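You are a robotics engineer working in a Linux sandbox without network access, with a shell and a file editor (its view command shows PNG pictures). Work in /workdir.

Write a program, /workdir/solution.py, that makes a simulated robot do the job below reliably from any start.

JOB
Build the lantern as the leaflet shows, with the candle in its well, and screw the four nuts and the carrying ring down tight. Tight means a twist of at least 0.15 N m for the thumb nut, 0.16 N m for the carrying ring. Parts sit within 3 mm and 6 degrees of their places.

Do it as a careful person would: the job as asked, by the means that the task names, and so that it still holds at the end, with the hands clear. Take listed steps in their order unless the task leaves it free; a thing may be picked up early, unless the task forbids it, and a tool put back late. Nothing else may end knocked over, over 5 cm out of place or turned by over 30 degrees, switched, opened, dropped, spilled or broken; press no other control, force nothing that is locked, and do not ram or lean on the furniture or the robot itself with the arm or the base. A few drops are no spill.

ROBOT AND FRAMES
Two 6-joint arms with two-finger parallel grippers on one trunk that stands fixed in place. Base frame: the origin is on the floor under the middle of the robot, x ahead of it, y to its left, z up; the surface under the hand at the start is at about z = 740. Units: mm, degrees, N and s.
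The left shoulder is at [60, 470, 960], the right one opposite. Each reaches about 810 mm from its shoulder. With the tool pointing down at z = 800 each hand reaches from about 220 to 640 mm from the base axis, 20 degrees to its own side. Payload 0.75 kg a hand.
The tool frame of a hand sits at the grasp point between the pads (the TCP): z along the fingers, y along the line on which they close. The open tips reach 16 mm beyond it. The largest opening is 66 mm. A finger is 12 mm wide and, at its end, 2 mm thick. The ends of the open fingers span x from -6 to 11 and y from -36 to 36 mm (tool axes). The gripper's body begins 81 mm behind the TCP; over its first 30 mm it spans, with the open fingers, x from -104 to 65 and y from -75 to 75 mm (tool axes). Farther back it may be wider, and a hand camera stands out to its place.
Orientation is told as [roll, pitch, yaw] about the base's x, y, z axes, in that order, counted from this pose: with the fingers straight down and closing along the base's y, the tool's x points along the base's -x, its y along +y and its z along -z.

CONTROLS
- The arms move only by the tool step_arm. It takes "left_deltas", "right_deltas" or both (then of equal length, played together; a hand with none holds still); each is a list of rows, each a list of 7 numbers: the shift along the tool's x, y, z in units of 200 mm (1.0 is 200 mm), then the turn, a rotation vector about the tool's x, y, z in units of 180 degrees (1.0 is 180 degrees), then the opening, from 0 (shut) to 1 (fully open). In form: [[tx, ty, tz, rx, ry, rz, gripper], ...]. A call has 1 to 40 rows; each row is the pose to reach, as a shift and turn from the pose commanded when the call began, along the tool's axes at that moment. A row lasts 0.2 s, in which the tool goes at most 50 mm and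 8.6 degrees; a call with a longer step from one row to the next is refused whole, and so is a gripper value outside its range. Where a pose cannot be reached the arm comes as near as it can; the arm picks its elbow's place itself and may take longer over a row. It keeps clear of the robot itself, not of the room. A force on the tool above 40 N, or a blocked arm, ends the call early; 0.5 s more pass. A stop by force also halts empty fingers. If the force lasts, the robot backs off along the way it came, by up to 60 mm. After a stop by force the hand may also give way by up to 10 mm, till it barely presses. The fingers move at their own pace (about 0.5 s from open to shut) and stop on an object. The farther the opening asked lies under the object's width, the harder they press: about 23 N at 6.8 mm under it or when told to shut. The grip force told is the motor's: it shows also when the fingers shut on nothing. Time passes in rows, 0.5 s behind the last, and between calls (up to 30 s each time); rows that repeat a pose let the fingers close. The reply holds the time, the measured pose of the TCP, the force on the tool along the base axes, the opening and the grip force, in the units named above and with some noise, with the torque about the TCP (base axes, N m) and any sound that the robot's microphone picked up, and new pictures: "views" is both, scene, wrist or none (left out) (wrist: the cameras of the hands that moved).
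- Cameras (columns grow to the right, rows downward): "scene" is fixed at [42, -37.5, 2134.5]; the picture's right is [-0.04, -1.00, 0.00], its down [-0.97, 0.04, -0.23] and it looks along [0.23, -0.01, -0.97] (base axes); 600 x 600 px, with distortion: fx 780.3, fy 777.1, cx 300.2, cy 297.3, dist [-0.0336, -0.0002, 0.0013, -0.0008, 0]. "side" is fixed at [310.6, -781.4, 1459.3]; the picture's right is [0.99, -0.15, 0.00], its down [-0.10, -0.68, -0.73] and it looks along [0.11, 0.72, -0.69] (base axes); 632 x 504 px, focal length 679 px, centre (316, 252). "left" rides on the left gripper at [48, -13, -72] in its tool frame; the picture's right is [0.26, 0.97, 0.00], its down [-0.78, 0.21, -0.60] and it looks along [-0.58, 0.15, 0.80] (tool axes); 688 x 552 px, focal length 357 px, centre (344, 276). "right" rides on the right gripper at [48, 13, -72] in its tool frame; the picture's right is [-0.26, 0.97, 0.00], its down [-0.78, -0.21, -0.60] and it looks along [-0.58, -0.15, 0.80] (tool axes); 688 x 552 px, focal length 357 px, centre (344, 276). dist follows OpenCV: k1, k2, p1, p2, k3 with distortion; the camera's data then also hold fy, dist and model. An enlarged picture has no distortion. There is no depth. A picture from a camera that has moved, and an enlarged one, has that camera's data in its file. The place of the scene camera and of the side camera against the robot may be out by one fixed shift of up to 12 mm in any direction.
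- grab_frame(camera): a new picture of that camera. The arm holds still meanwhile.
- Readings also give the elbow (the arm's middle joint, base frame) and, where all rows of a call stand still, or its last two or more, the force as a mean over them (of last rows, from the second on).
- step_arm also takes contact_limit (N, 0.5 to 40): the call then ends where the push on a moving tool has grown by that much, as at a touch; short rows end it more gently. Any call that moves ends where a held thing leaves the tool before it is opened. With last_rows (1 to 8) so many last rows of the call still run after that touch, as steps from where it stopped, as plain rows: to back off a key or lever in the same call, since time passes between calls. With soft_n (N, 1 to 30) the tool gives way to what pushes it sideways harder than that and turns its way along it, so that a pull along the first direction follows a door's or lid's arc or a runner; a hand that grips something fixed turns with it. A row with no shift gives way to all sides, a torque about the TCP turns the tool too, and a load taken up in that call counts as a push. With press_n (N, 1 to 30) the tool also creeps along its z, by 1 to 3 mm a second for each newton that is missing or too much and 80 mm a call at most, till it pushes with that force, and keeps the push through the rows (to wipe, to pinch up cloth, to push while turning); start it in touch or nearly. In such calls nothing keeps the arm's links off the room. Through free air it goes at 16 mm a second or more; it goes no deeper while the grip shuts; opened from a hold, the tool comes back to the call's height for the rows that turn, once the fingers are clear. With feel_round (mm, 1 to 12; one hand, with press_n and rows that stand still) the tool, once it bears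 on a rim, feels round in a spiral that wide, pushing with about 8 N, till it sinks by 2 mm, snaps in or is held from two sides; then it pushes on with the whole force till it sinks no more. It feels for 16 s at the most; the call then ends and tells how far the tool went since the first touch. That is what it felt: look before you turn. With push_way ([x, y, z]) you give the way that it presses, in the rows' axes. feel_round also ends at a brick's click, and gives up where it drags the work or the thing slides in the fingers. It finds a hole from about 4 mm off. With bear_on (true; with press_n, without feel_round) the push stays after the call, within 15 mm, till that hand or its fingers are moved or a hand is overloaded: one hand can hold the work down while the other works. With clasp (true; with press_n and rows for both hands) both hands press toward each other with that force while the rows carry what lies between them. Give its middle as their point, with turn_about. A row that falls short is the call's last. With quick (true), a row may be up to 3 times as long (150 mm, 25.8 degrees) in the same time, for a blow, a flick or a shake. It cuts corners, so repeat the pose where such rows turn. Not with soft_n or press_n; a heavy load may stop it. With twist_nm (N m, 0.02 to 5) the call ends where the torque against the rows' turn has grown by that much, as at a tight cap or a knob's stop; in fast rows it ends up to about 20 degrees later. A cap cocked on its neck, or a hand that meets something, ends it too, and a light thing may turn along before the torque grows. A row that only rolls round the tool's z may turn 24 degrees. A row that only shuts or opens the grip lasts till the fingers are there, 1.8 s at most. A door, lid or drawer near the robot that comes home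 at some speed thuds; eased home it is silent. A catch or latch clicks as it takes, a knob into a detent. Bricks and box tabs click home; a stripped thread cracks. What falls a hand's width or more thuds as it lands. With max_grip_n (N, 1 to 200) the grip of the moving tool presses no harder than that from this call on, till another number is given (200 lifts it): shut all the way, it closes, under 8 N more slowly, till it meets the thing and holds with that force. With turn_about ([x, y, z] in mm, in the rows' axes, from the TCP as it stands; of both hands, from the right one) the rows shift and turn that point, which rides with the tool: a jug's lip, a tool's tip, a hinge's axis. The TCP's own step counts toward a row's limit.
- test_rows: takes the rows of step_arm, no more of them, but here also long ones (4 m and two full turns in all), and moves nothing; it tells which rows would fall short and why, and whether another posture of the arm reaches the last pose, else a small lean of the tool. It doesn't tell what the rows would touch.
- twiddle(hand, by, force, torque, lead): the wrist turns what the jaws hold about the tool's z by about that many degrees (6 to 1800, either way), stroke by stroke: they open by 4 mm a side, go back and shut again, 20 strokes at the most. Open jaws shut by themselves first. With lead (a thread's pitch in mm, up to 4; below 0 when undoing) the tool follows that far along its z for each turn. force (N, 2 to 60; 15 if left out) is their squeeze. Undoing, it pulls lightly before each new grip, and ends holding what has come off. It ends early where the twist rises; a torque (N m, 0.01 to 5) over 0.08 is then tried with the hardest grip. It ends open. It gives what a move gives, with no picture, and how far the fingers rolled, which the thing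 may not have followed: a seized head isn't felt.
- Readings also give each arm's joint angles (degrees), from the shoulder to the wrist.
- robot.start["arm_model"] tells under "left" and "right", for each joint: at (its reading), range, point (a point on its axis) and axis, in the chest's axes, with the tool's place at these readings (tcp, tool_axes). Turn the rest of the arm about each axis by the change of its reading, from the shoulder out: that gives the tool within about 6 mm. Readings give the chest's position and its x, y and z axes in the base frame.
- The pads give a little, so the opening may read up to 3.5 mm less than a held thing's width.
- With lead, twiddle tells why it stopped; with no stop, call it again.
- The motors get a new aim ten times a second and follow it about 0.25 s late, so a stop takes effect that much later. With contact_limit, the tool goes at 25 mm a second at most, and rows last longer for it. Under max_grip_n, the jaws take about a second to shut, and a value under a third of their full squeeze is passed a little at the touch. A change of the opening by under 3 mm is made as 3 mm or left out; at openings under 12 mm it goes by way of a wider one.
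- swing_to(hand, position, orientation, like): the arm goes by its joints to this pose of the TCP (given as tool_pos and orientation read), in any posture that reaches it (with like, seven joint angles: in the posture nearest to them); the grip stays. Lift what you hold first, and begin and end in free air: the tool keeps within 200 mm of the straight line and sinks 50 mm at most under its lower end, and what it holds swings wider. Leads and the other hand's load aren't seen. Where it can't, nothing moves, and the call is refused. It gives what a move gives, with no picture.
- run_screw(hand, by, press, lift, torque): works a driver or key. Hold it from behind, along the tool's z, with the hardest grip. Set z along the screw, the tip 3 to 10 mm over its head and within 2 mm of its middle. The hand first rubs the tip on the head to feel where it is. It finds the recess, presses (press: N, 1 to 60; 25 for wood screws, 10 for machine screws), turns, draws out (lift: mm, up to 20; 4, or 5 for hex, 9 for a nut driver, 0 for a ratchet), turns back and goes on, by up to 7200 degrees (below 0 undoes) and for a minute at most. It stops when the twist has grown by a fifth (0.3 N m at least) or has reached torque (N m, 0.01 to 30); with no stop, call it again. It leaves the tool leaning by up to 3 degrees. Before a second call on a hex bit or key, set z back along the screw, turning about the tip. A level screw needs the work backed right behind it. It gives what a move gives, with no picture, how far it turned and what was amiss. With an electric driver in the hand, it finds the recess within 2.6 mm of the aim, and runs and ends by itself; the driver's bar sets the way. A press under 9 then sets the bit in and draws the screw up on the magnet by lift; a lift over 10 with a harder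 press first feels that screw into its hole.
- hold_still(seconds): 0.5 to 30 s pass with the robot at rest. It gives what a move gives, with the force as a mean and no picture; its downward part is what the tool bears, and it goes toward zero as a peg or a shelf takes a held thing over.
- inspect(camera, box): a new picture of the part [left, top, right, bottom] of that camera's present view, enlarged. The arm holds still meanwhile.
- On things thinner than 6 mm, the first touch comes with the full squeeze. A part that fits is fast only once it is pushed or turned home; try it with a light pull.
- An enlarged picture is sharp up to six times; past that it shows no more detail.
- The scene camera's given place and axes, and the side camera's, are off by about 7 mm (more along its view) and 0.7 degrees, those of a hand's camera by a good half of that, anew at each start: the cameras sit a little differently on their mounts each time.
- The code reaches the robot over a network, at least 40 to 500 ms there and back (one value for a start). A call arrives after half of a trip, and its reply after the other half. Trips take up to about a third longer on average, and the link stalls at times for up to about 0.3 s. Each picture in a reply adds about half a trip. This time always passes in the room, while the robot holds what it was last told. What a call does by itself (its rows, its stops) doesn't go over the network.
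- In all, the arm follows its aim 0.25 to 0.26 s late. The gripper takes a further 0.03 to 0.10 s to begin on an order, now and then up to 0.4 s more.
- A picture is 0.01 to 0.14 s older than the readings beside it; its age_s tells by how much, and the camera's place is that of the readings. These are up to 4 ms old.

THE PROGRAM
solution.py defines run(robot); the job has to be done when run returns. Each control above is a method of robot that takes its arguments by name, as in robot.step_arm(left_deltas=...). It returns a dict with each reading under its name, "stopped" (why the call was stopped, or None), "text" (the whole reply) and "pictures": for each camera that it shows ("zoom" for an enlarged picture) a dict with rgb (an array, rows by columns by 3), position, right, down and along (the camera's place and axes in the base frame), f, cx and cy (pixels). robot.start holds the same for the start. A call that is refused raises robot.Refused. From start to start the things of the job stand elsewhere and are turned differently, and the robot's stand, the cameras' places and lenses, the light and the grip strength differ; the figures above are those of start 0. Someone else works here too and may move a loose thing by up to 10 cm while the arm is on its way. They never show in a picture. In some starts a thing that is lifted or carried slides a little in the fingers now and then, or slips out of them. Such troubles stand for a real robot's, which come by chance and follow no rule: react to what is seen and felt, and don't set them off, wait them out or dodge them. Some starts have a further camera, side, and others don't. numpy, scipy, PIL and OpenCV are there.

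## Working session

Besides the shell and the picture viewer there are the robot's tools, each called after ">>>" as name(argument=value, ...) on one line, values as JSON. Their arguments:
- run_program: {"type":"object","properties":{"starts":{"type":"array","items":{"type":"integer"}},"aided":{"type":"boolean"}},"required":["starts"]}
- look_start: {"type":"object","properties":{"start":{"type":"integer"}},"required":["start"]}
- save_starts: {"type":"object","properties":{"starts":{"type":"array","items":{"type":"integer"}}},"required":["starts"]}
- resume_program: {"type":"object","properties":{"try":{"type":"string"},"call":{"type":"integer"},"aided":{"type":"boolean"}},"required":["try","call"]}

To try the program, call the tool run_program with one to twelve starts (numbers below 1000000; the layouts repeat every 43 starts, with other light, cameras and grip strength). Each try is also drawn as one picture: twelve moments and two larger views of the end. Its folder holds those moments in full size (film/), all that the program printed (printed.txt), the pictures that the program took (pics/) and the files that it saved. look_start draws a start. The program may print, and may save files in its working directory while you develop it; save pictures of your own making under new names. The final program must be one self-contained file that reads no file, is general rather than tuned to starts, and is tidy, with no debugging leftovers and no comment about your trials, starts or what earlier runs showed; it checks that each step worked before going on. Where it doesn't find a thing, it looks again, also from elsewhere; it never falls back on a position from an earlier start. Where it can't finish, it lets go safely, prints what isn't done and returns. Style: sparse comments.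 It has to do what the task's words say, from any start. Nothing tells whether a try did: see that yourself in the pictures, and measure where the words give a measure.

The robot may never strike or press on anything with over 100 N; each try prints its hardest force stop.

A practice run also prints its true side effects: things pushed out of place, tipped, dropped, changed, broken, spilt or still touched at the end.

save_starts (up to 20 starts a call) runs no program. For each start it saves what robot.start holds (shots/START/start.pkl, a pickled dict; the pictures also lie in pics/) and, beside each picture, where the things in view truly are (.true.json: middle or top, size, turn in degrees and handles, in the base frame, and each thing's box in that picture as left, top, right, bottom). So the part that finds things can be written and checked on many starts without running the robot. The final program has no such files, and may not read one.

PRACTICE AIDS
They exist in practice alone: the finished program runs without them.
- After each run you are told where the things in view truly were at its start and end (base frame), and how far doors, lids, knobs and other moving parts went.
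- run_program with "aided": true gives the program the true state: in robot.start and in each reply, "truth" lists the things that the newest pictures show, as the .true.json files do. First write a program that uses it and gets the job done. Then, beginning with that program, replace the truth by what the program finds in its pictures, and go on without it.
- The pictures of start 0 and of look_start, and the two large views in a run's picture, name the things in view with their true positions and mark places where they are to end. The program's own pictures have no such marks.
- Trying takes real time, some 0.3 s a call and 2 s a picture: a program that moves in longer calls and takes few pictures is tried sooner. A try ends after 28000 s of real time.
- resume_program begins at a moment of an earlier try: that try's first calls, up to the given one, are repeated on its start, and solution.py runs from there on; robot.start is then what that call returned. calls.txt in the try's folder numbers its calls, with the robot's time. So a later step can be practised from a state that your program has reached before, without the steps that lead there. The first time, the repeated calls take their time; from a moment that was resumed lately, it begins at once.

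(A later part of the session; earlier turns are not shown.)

```bash
cd /workdir && cat dev/src/80_job.py
```

```text
# ---------------------------------------------------------------- the lantern

# A twist (N m) as high as the second shows at once that a screw is tight; a lower one has to be met several times.
TIGHT = (0.165, 0.24)


def ways_to_set_down(body):
    """Groups of poses in which a part may be left on the table: nearer to upright if it can, or else as it lies."""
    rests, up = [rest for rest, _ in ways_to_rest(body.kind)], body.T[2, :3]
    same = [rest for rest in rests if rest[2, :3] @ up > 0.8]
    if body.kind == "pane":
        return []
    if body.kind == "ring" or lean_of(body.T) < 30:
        return [same or rests]
    if body.kind != "nut":
        return [rests[:1], same or rests[1:]]
    # a nut is turned a quarter at a time, and tips over the last few degrees by itself
    rolled = [rests[2] @ flat(0, 0, 0, roll) for roll in range(0, 360, 60)]
    goals, same = (rolled, rests[1:2]) if lean_of(body.T) > 135 else (rests[:1], rolled)
    return [[resting("nut", rotvec(goal[:3, :3] @ rot(12 * unit(np.cross(up, goal[2, :3]))))) for goal in goals], same]


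class Job(Hands):
    def __init__(self, robot):
        super().__init__(robot)
        self.seats = self.world.seats
        self.surveyed, self.site, self.home = False, None, None

    def survey(self):
        parts = [body for kind in BIG + SMALL for body in self.world.parts[kind]]
        self.park(*self.arms)
        sights = [self.sight(name) for name in self.cameras]
        for sight in sights:
            self.discover(sight, parts[:4])
        self.search(parts[:4])
        any(sight.find_leaflet() for sight in sights)
        for sight in sights[1:]:
            for body in parts[:4]:
                sight.confirms(body, near=(12, 3))
        for sight in sights:
            self.discover(sight, parts)
        self.front = sights[0].table_front()
        for post in self.world.parts["post"]:
            self.read_grooves(post, sights[0].close_up([post]), sights[0].camera, 1.5, ROUGH_NOISE)
        for arm in self.arms:
            self.calibrate(arm)
        self.search(parts)
        self.map_table()
        self.surveyed = True

    def site_costs(self, sites):
        """How awkward it is to screw at each of these poses of the base, and how near other things are."""
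        world = self.world
        small = [body for kind in SMALL for body in world.parts[kind]]
        relief = Relief(world, [self.base] + small)
        foot = Solid(box((-72, -72, 0), (72, 72, 1))).skin(24) @ sites[:, :3, :3].transpose(0, 2, 1) + sites[:, None, :3, 3]
        costs = sum(weight * (relief.height(foot, margin).max(1) > TABLE + 1)
                    for margin, weight in ((10, 1000), (26, 3), (44, 1)))
        spare = foot[..., 0].min(1) - self.front
        costs = costs + np.maximum(20 - spare, 0) / 10 + 1000 * (spare < 0) * (norm(sites[:, :3, 3] - self.base.p) > 1)
        for body in small:
            inside = abs(np.einsum("nji,nj->ni", sites[:, :3, :3], body.middle - sites[:, :3, 3])[:, :2]).max(1)
            costs = costs + 1.5 * (inside < 100 + body.shape.solids[0].radius)
        for point in [(50 * a, 50 * b, 185) for a, b in CORNERS] + [(0, 0, 255)]:
            at = sites[:, :3, :3] @ point + sites[:, :3, 3]
            costs = costs + np.min([arm.strain(upright(arm, at)) for arm in self.arms], 0)
        return costs

    def choose_site(self):
        """Where the lantern is best built."""
        here = self.base.T
        places = grid((240, here[1, 3] - 140), (480, here[1, 3] + 140), 10).reshape(-1, 3)
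        sites = np.array([here] + [flat(*p, yaw) for p in places for yaw in range(0, 90, 15)])
        costs = self.site_costs(sites) + norm(sites[:, :3, 3] - here[:3, 3]) / 120
        costs[0] += 1000 if lean_of(here) > 2.5 else -3.5
        picked = [k for k in np.argsort(costs)[:600:4] if costs[k] < 500]
        sites, costs = sites[picked], costs[picked]
        for kind in ("post", "pane", "roof"):
            targets = [T for site in sites for T in self.seat_targets(kind, site)]
            bodies = self.world.parts[kind]
            table = np.array([least_costs(self.arms, body, targets, self.seats[kind][0].entry + 12) for body in bodies])
            table = table.reshape(len(bodies), len(sites), len(bodies), -1).min(3).transpose(1, 0, 2)
            costs = costs + [0.7 * t[linear_sum_assignment(t)].sum() for t in table]
        best, least = here, np.inf
        for k in np.argsort(costs)[:15]:
            if costs[k] < least:
                carry = plan_carry(self.arms, self.base, sites[k], self.cleared(sites[k]))[0] if picked[k] else 5
                if costs[k] + 0.3 * (carry - 5) < least:
                    best, least = sites[k], costs[k] + 0.3 * (carry - 5)
        return best

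    def in_the_way(self, site):
        """The small parts that lie on the site, or too near it to be taken later."""
        found = []
        for body in (b for kind in SMALL for b in self.world.parts[kind]):
            gap = abs(apply(inv(site) @ body.T, body.shape.points)[:, :2]).max(1).min() - 72
            if gap < 25 or (gap < 90 and not self.can_take(body, body.T, site)):
                found.append(body)
        return found

    def cleared(self, site):
        small = [b for kind in SMALL for b in self.world.parts[kind]]
        return Relief(self.world, [self.base] + [b for b in small if abs(apply(inv(site), b.middle)[:2]).max() < 100])

    def seat_targets(self, kind, site=None, only=None):
        """The poses that a part of this kind may be brought to, with the lantern at site."""
        found = []
        for seat in [only] if only else self.seats[kind]:
            local = seat.local if seat.parent is self.base else self.seats["roof"][0].local @ seat.local
            if seat.body is None:
                found += seat.targets(seat.T if site is None else site @ local)
        return found

    def can_take(self, body, T, site=None, seat=None):
        """The best move of a body from T to its seat: now, or once the lantern stands at site."""
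        targets, rise = self.seat_targets(body.kind, site, seat), self.seats[body.kind][0].entry + 12
        before = Relief(self.world, [body] + [self.base] * (site is not None), site)
        after = before if site is None else Relief(self.world, self.world.bodies)
        return plan_move(self.arms, body, T, targets[::1 + len(targets) // 30], rise, before, after, True)

    def make_room(self):
        self.search([body for kind in BIG + SMALL for body in self.world.parts[kind]])
        self.site = self.choose_site()
        for body in self.in_the_way(self.site):
            self.ferry(body)
        if norm(self.site[:3, 3] - self.base.p) > 3:
            self.move_base()
        self.site, self.home = None, self.base.T

    def free_places(self, body, rest, relief):
        """Where on the table there is room for a body in the pose rest, the handiest places first."""
        size = int(norm(apply(rest, body.shape.points)[:, :2]).max())
        places = self.places[relief.height(self.places, size + 18) < TABLE + 1]
        strain = np.min([arm.strain(upright(arm, places + 20 * Z)) for arm in self.arms], 0).clip(0, 9)
        hemmed = sum(relief.height(places, size + margin) > TABLE + 30 for margin in (36, 60, 90))
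        picked = []
        for place in places[np.argsort(norm(places - body.p) / 150 + strain + hemmed)]:
            if len(picked) < 30 and all(norm(place - other) > 40 for other in picked):
                picked.append(place)
        return picked

    def stopovers(self, body):
        """Free slots, and then free places on the table: for each, the poses that the body may take there."""
        for slot in self.world.slots.get(body.kind, []):
            if slot.empty and lean_of(body.T) < 30:
                yield slot, slot.targets()
        for rests in ways_to_set_down(body):
            rests = [shifted(rest, -apply(rest, body.shape.middle) * (1, 1, 0)) for rest in rests]
            for place in self.free_places(body, rests[0], Relief(self.world, [body], self.site)):
                yield None, [flat(*place, yaw) @ rest for rest in rests for yaw in range(0, 360, 30)]

    def ferries(self, body, seat, margin):
        """Moves to stopovers, each with its slot and the cost of going on from there to the seat."""
        def onward(T):
            T = T if slot else level(T, ways_to_rest(body.kind))
            move = self.can_take(body, T, self.site, seat)
            if not move and body.kind in ("post", "candle") and lean_of(T) > 30:
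                stands = [flat(*apply(T, body.shape.middle)[:2], TABLE, yaw) for yaw in range(0, 360, 30)]
                move = plan_move(self.arms, body, T, stands, 30, after, after)
                return 45 + move.cost if move else 100
            return move.cost if move else 60 + lean_of(T) / 4

        before, after, options = Relief(self.world, [body]), Relief(self.world, [body], self.site), []
        for slot, targets in self.stopovers(body):
            move = plan_move(self.arms, body, body.T, targets, 30, before, after, margin=margin)
            if move and lean_of(move.target) > 30:
                costs = np.resize([onward(T) for T in targets[:12]], len(targets))
                targets = [T for T, cost in zip(targets, costs) if cost < min(costs) + 5]
                move = plan_move(self.arms, body, body.T, targets, 30, before, after, margin=margin) or move
            if move:
                options.append((move, slot, onward(move.target)))
            if sum(1 if cost < 60 else 0.3 for _, _, cost in options) >= 4:
                break
        return options

    def choose_top(self, post):
        """A lying post's ends are alike: the one that is handier to stand it up by becomes its top."""
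        def effort(T):
            post.rest(T)
            return min((0.5 * move.cost + onward for move, _, onward in self.ferries(post, None, 0)), default=np.inf)

        post.rest(min((post.T, post.T @ pose(120 * Z, rot(180 * Y))), key=effort))

    def ferry(self, body, seat=None, limit=np.inf):
        """Sets a part down where it is easier than limit to bring it to its seat. Tells whether it did."""
        if body.kind == "post" and lean_of(body.T) > 30:
            self.choose_top(body)
        options = [option for option in self.ferries(body, seat, 4) if option[2] < limit]
        if limit < np.inf and (not options or body.ferried > 1):
            return False
        options = options or self.ferries(body, seat, 0)
        if not options or body.ferried > 9:
            body.forget()
            raise Trouble(f"the {body.kind} cannot be brought to its place")
        move, slot, _ = min(options, key=lambda option: 0.5 * option[0].cost + option[2])
        self.reach_for(move, body)
        self.close_on(move, body)
        self.stow(move.arm, body, slot, move.target)
        body.ferried += 1
        return True

    def stow(self, arm, body, slot, target):
        if slot:
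            self.insert(arm, body, slot, target)
        else:
            self.lift(arm, body)
            self.set_down(arm, body, target)

    def move_base(self):
        """Carries the base to the site with both hands."""
        base, grasps = self.base, GRASPS["base"]
        _, way, holds = plan_carry(self.arms, base, self.site, Relief(self.world, [base]))
        if way is None:
            raise Trouble("the base cannot be carried")
        for arm, G in zip(self.arms, holds):
            arm.opening = grasps.opening
            self.approach(arm, base, shifted(base.T @ G, 45 * Z), alone=arm is self.arms[0])
        way[0], way[1] = base.T, shifted(base.T, (way[1][2, 3] - TABLE) * Z)
        goals = [base.T @ G for G in holds]
        play({arm: arm.line(T, 12) for arm, T in zip(self.arms, goals)})
        for arm, T in zip(self.arms, goals):
            arm.settle(T, PAD, 1.2, 3)
        for arm in self.arms:
            arm.shut(grasps.width)
            self.check_hold(arm, base)
        way = [between(A, B, t) for A, B in zip(way, way[1:]) for t in np.linspace(0, 1, 2 + int(norm(B[:3, 3] - A[:3, 3]) / 8))[1:]]
        stopped = play({arm: [arm.solve(T @ G) for T in way + way[-1:]] for arm, G in zip(self.arms, holds)}, free=False)
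        base.rest(level(between(*(arm.T @ inv(G) for arm, G in zip(self.arms, holds)), 0.5), ways_to_rest("base")), 4, 2)
        for arm in self.arms:
            arm.play([arm.q], free=False)
            arm.grip(grasps.opening)
        play({arm: arm.line(shifted(arm.T, 45 * Z), 12) for arm in self.arms})
        self.confirm(self.arms[0], base)
        if stopped:
            raise Trouble("the base did not arrive")

    def choose(self, kind):
        """The next part of a kind, its seat and the way there, if there is one."""
        loose = [b for b in self.world.parts[kind] if b.seat is None]
        self.search(loose)
        loose.sort(key=lambda b: norm(b.p - shoulder(self.nearest_arms(b.p)[0].hand)))
        seats = [seat for seat in self.seats[kind] if seat.body is None]
        rise = seats[0].entry + 12
        table = np.array([[least_costs(self.arms, body, seat.targets(), rise).min() for seat in seats] for body in loose])
        pairs = [(body, seat) for body in loose for seat in seats if norm((body.p - seat.T[:3, 3])[:2]) < 15]
        pairs += [(body, seats[k]) for body, k in zip(loose, linear_sum_assignment(table)[1])]
        for body, seat in pairs + [(body, seat) for body in loose for seat in seats]:
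            relief = Relief(self.world, [body])
            move = plan_move(self.arms, body, body.T, seat.targets(), rise, relief, relief, True)
            if move:
                return body, seat, move
            if kind == "post" and seat.guides(body) and abs(seat.miss(body)[2]) < 8:
                return body, seat, None
        return loose[0], None, None

    def install(self, kind):
        body, seat, move = self.choose(kind)
        if seat is None:
            return self.ferry(body)
        if move is None:
            arm, at = self.best_arm(body.p + 120 * Z), body.p + 170 * Z
            self.approach(arm, body, upright(arm, at))
            if not seat.takes(body):
                return self.make_way(body)
        elif move.cost > 13 and not seat.guides(body) and self.ferry(body, seat, move.cost - 5):
            return
        else:
            self.reach_for(move, body)
            if not seat.takes(body):
                self.close_on(move, body)
                self.insert(move.arm, body, seat, move.target)
        body.attach(seat.parent)
        self.world.assume(body, seat.nearest(body), (0.5, 0.5, 20 if seat.thread else 0.05, 0.2, 0.2, 2))
        body.seat = seat
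        if kind == "pane":
            self.review_posts(self.eyes(move.arm, body)[0], body)

    def review_posts(self, arm, pane):
        """Notes the posts beside a pane that the hand's last picture shows lifted onto the rims of their sockets."""
        for seat in self.seats["post"]:
            post = seat.body
            beside = post and norm(post.p - pane.p) < 60
            if beside and self.world.prefer(arm.view, arm.camera, post, [shifted(seat.local, 5 * Z)], 5):
                post.seat = None
                post.loosen((0.5, 0.5, 3, 0.5, 0.5, 5))

    def make_way(self, post):
        """Takes out one of the panes that hem a post in."""
        panes = [pane for pane in self.world.parts["pane"] if pane.seat and norm(pane.p - post.p) < 60]
        if not panes:
            raise Trouble("the post cannot be grasped")
        panes[-1].seat = None
        self.ferry(panes[-1])

    def insert(self, arm, body, seat, target):
        """Brings a held body into a seat or slot, lets go and checks that it stays."""
        guided = seat.guides(body)
        if not guided:
            self.lift(arm, body)
            self.travel(arm, shifted(target, (seat.T[2, 3] + seat.entry + 12 - target[2, 3]) * Z) @ inv(body.local))
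            self.check_hold(arm, body)
        if body.kind == "pane" or seat.thread:
            facing = seat.T[:3, 1] if body.kind == "pane" else np.cross(arm.T[:3, 1], Z)
            self.stand_by(arm, apply(seat.T, (seat.entry + 10) * Z), facing, 12 if body.kind == "pane" else 3)
        if not self.watch(arm, body, seat, 2) and not guided:
            self.peek(arm, body, seat)
        if not guided:
            self.check_room(arm, body, seat)
            self.enter(arm, body, seat)
        if not seat.thread:
            self.lower(arm, body, seat, release(Relief(self.world), body, self.over(body, seat, 0), not guided)[1])
        self.let_go(arm, body, arm.width + 10)
        body.attach(seat.parent)
        if not seat.thread:
            body.local = shifted(body.local, -seat.miss(body)[2] * Z)
        body.loosen((0.7, 0.7, 1.5, 0.7, 0.7, 1))
        seat.holder.nudge(1, 0.7)
        self.confirm(arm, body)
        if not seat.takes(body):
            raise Trouble(f"the {body.kind} does not sit in its place")

    def watch(self, arm, body, seat, slack=1):
        """Measures a held body against what it goes into. Tells whether that showed."""
        self.check_hold(arm, body)
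        seat.holder.nudge(1.0, 0.7)
        body.slacken(slack)
        first, *others = self.eyes(arm, body)
        seen = self.look(first, seat.parent, body)
        if body not in seen:
            raise Trouble(f"the {body.kind} was not seen in the hand")
        seen += [b for eye in others for b in self.look(eye, seat.parent, body, wary=False)]
        return seat.holder in seen or seat.parent in seen

    def check_room(self, arm, body, seat):
        """A body that has slipped in the fingers may leave the hand no way to bring it home."""
        T = self.over(body, seat, seat.entry * seat.thread)
        slipped = norm(untwist(body.local @ body.pinch)) > 8
        if slipped and (Relief(self.world).room(apply(T, hand_points(arm.gap)), 0) < -4 or np.isinf(arm.strain(T))):
            raise Trouble(f"the {body.kind} has slipped in the fingers")

    def peek(self, arm, body, seat):
        """Steps back to see past a held body."""
        here, holder = arm.T, seat.holder
        back = -unit(arm.camera.T[:3, 2] * (1, 1, 0))
        for far in (90, 150):
            self.travel(arm, arm.pose_at(raised(arm, shifted(here, far * back), here[2, 3] + 5)))
            holder.nudge(far / 30, far / 50)
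            if holder in self.look(arm):
                return self.travel(arm, self.over(body, seat, seat.entry + 12))
        raise Trouble(f"the {holder.kind} was not seen")

    @staticmethod
    def over(body, seat, height):
        """The tool's pose with the held body so high above its seat."""
        return shifted(seat.nearest(body), height * Z) @ inv(body.local)

    def enter(self, arm, body, seat):
        """Sways a held body on the rod, grooves or well until it sinks in."""
        twist_by, ease, drift = 2.0 * (body.kind in ("pane", "roof")), 0, np.zeros(3)
        for attempt in range(14):
            foot, aside = body.local[:3, 3], -drift / (attempt + 1.2) * (body.kind != "pane")
            arm.settle(shifted(self.over(body, seat, seat.entry + 5), aside), foot, 1.3, 3)
            T = shifted(self.over(body, seat, seat.entry + ease), aside)
            arm.sway(T, foot, (0.5, 3.5), (2, min(5 + attempt, 9)), (0, twist_by), lead_in=arm.line(T, 2))
            ease += np.clip((arm.force[2] - 4.5) / 3, -1, 1.5)
            for _ in range(3):
                bearing = arm.force[2] > 4.5
                self.watch(arm, body, seat)
                if seat.guides(body) and seat.sunk(body) > seat.bite:
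                    return
                if bearing or seat.sunk(body) > seat.bite:
                    break
                T = self.over(body, seat, seat.entry - seat.sunk(body) - 2)
                arm.sway(T, foot, (1, 3), (1.5, 3), (0, twist_by / 2), 6, arm.line(T, 2))
            drift += np.clip((body.p - seat.T[:3, 3]) * (1, 1, 0) - aside, -5, 5)
            for _ in range(3):
                if seat.miss(body)[2] < seat.entry + 7:
                    arm.move(shifted(arm.T, (seat.entry + 14 - seat.miss(body)[2]) * Z), step=6)
            body.square(arm.tool)
            self.watch(arm, body, seat)
        raise Trouble(f"the {body.kind} did not go in")

    def lower(self, arm, body, seat, short):
        """Slides a held body down its guide and works it home, or to so many mm short of that."""
        height = np.inf
        for attempt in range(14 if body.kind == "post" else 7):
            before, height, middle = height, seat.miss(body)[2] - short, apply(body.local, body.shape.middle)
            T = self.over(body, seat, max(height - 3, 0) if body.kind == "post" else short)
            if 16 < height < before - 2:
                arm.move(self.over(body, seat, short + 8), step=12, free=False, contact_limit=14)
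            elif height > 16:
                arm.sway(self.over(body, seat, short + height - 2), middle, (1, 4), (1, 3), (2, 1))
            elif body.kind != "post" or height < 3.3:
                arm.sway(self.over(body, seat, short), middle, (1, 3), (0, 1.5), rows=4, lead_in=arm.line(T, 3))
            elif attempt % 2 or attempt == 0:
                arm.sway(self.over(body, seat, 5), middle, (0, 2.5), (1, 3), (2.5, 1), 18, arm.line(T, 3))
            else:
                arm.grip(arm.width + 4)
                arm.sway(arm.T, middle, (0, 0), (5, 5))
                arm.move(T)
                arm.grip(0)
                body.loosen((0.5, 0.5, 3, 1, 1, 1))
            self.watch(arm, body, seat)
            if seat.miss(body)[2] < 1.5 + 1.2 * short:
                return
            if norm(seat.miss(body)[:2]) > 8:
                break
        raise Trouble(f"the {body.kind} did not go home")

    @staticmethod
    def stroke_start(arm, seat, height=0.0, ahead=1.0):
        """The tool's pose with the wrist wound back over a nut or the ring, whose axis lies ahead of the tool's."""
        body, way = seat.body, SIDE[arm.hand]
        at = apply(seat.T, (0, 0, max(seat.miss(body)[2], 0) + height + (4.5 if body.kind == "ring" else 6.5)))
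        q = arm.solve(upright(arm, at) @ arm.wrist.local @ arm.tool.local)
        q[5] = -158 * way
        if body.kind == "ring":
            askew = wrap(yaw_of(arm.pose_at(q) @ pose(R=TOOL_DOWN)) - yaw_of(body.T) - 68, 180) + 68
            q[5] += way * np.clip(askew, 0, 136)
        return arm.pose_at(q) @ pose(-ahead * X)

    def screw(self, seat):
        """Turns a nut or the ring down stroke by stroke, and then tightens it slowly."""
        body, ring = seat.body, seat.kind == "ring"
        arm = self.best_arm(body.p + 20 * Z)
        width, opening, span, clear, hop = (24, 50, 180, 55, 4) if ring else (20.5, 31, 316, 26, 14)
        arm.opening, snug, firm = opening, False, 0.0
        self.approach(arm, body, self.stroke_start(arm, seat, clear))
        arm.move(self.stroke_start(arm, seat, hop), step=12)
        for stroke in range(26):
            arm.settle(self.stroke_start(arm, seat, hop), PAD, 3, 2)
            arm.settle(self.stroke_start(arm, seat, ahead=3 if snug else 1), PAD, 1.2, 4)
            arm.shut(width)
            self.check_hold(arm, body)
            start, twisted = arm.q[5], 0.0
            if snug:
                # pressing keeps the lantern from spinning under the ring, but costs the pads some of their hold
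                arm.bear(-8 * ring * Z)
                twisted = self.tighten(arm)
                snug = twisted > 0.1
            else:
                # the strokes walk the lantern about, so they lean toward its site
                astray = (apply(self.home @ inv(self.base.T), body.p) - body.p) * (stroke > 0)
                arm.bear(unit(astray) * min(norm(astray) / 3, 3) - 5 * Z)
                snug = bool(arm.roll(span, 12, twist_nm=0.15))
            firm += np.interp(twisted, TIGHT, (0, 1))
            rolled = abs(arm.q[5] - start)
            by = rolled / 3 if twisted > 0.1 else rolled
            body.local = body.local @ flat(0, 0, -by / 360, -by)
            body.loosen((0.2, 0.2, 0.5, 0.3, 0.3, 4 + 6 * snug))
            arm.bear(0 * Z)
            arm.grip(opening)
            arm.move(shifted(arm.T, hop * Z), step=7)
            if firm < 1:
                arm.roll(-rolled, 23.5)
            self.base.nudge(1.5, 1 + 3 * snug)
            if body not in self.look(arm, self.base, body):
                self.world.rewind(arm.view, arm.camera, body)
                self.confirm(arm, body)
            if firm >= 1:
                seat.tight = bool(seat.miss(body)[2] < 2.7)
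                break
        arm.rise(clear + 20)
        if not seat.tight:
            raise Trouble(f"the {body.kind} did not come tight")

    @staticmethod
    def tighten(arm):
        """Turns on in small steps until the twist is ample or the pads slip. Returns the most twist held."""
        most = 0.0
        for _ in range(20):
            arm.roll(3, 1.5)
            if arm.torque > 0.16:
                most = max(most, arm.twist_felt())
            if most > TIGHT[1] or not arm.gripping:
                break
        return most

    def put_back(self, arm, body):
        """Sets a held body down wherever that is easiest."""
        relief = Relief(self.world)
        options = [(slot, T) for slot, targets in self.stopovers(body) for T in targets]
        tools = np.array([T for _, T in options]).reshape(-1, 4, 4) @ inv(body.local)
        costs = arm.strain(tools) + arm.strain(shifted(tools, 40 * Z)) + norm(tools[:, :3, 3] - arm.tool.p) / 200
        for k in np.argsort(costs)[:np.isfinite(costs).sum()]:
            if np.isfinite(relief.crowding(tools[k], arm.width + 14)):
                return self.stow(arm, body, *options[k])
        raise Trouble(f"there is no place to set the {body.kind} down")

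    def free_hands(self):
        """Leaves a held part on its guide or at a free place, and raises the hands."""
        for arm in self.arms:
            body = arm.held
            seats = self.seats[body.kind] + self.world.slots.get(body.kind, []) if body else []
            seat = next((seat for seat in seats if seat.guides(body)), None)
            if body and not arm.gripping:
                body.forget()
            elif seat:
                self.let_go(arm, body, arm.width + 10)
                body.attach(seat.parent)
                body.loosen((1, 1, 8, 2, 2, 2))
                self.confirm(arm, body)
            elif body:
                self.put_back(arm, body)
            if arm.opening == 0:
                arm.play([arm.q], free=False)
                arm.grip(min(arm.gap + 12, MAX_GAP))
                arm.rise(50)

    def recover(self):
        self.free_hands()
        self.park(*self.arms)
        if self.base.found:
            self.base.nudge(3, 2)
            sight = self.sight("scene")
            if not sight.confirms(self.base, 0.5):
                sight.track(self.base)

    def unfinished(self):
        return [seat for seats in self.seats.values() for seat in seats if not seat.done]

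    def advance(self):
        kind = self.unfinished()[0].kind
        started = [seat for seat in self.unfinished() if seat.body is not None]
        if not self.surveyed:
            self.survey()
        elif self.home is None:
            self.make_room()
        elif started:
            self.screw(started[0])
        else:
            self.install(kind)

    def build(self):
        step, setbacks = self.advance, 0
        for _ in range(100):
            if setbacks > 20 or not self.unfinished():
                break
            try:
                step()
                step = self.advance
            except (Trouble, self.robot.Refused) as trouble:
                print(trouble)
                setbacks += 7 if isinstance(trouble, Lost) else 1
                step = self.advance if isinstance(trouble, Moved) else self.recover
        self.withdraw()

    def withdraw(self):
        for _ in range(3):
            try:
                self.free_hands()
                self.park(*self.arms)
                break
            except (Trouble, self.robot.Refused) as trouble:
                print(trouble)
        left = [f"a {seat.kind} is not {'tight' if seat.body else 'in its place'}" for seat in self.unfinished()]
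        print("Not done: " + "; ".join(left) if left else "The lantern is built.")


def run(robot):
    Job(robot).build()
```

```bash
cd /workdir && printf "import sys; sys.path.insert(0,'/workdir/dev')\nfrom hj import *\ndef run(robot):\n    D.left=12\n    finish(begin(robot))\n" > dev/drv_full.py && cp dev/drv_full.py solution.py
```

```text
(no output)
```

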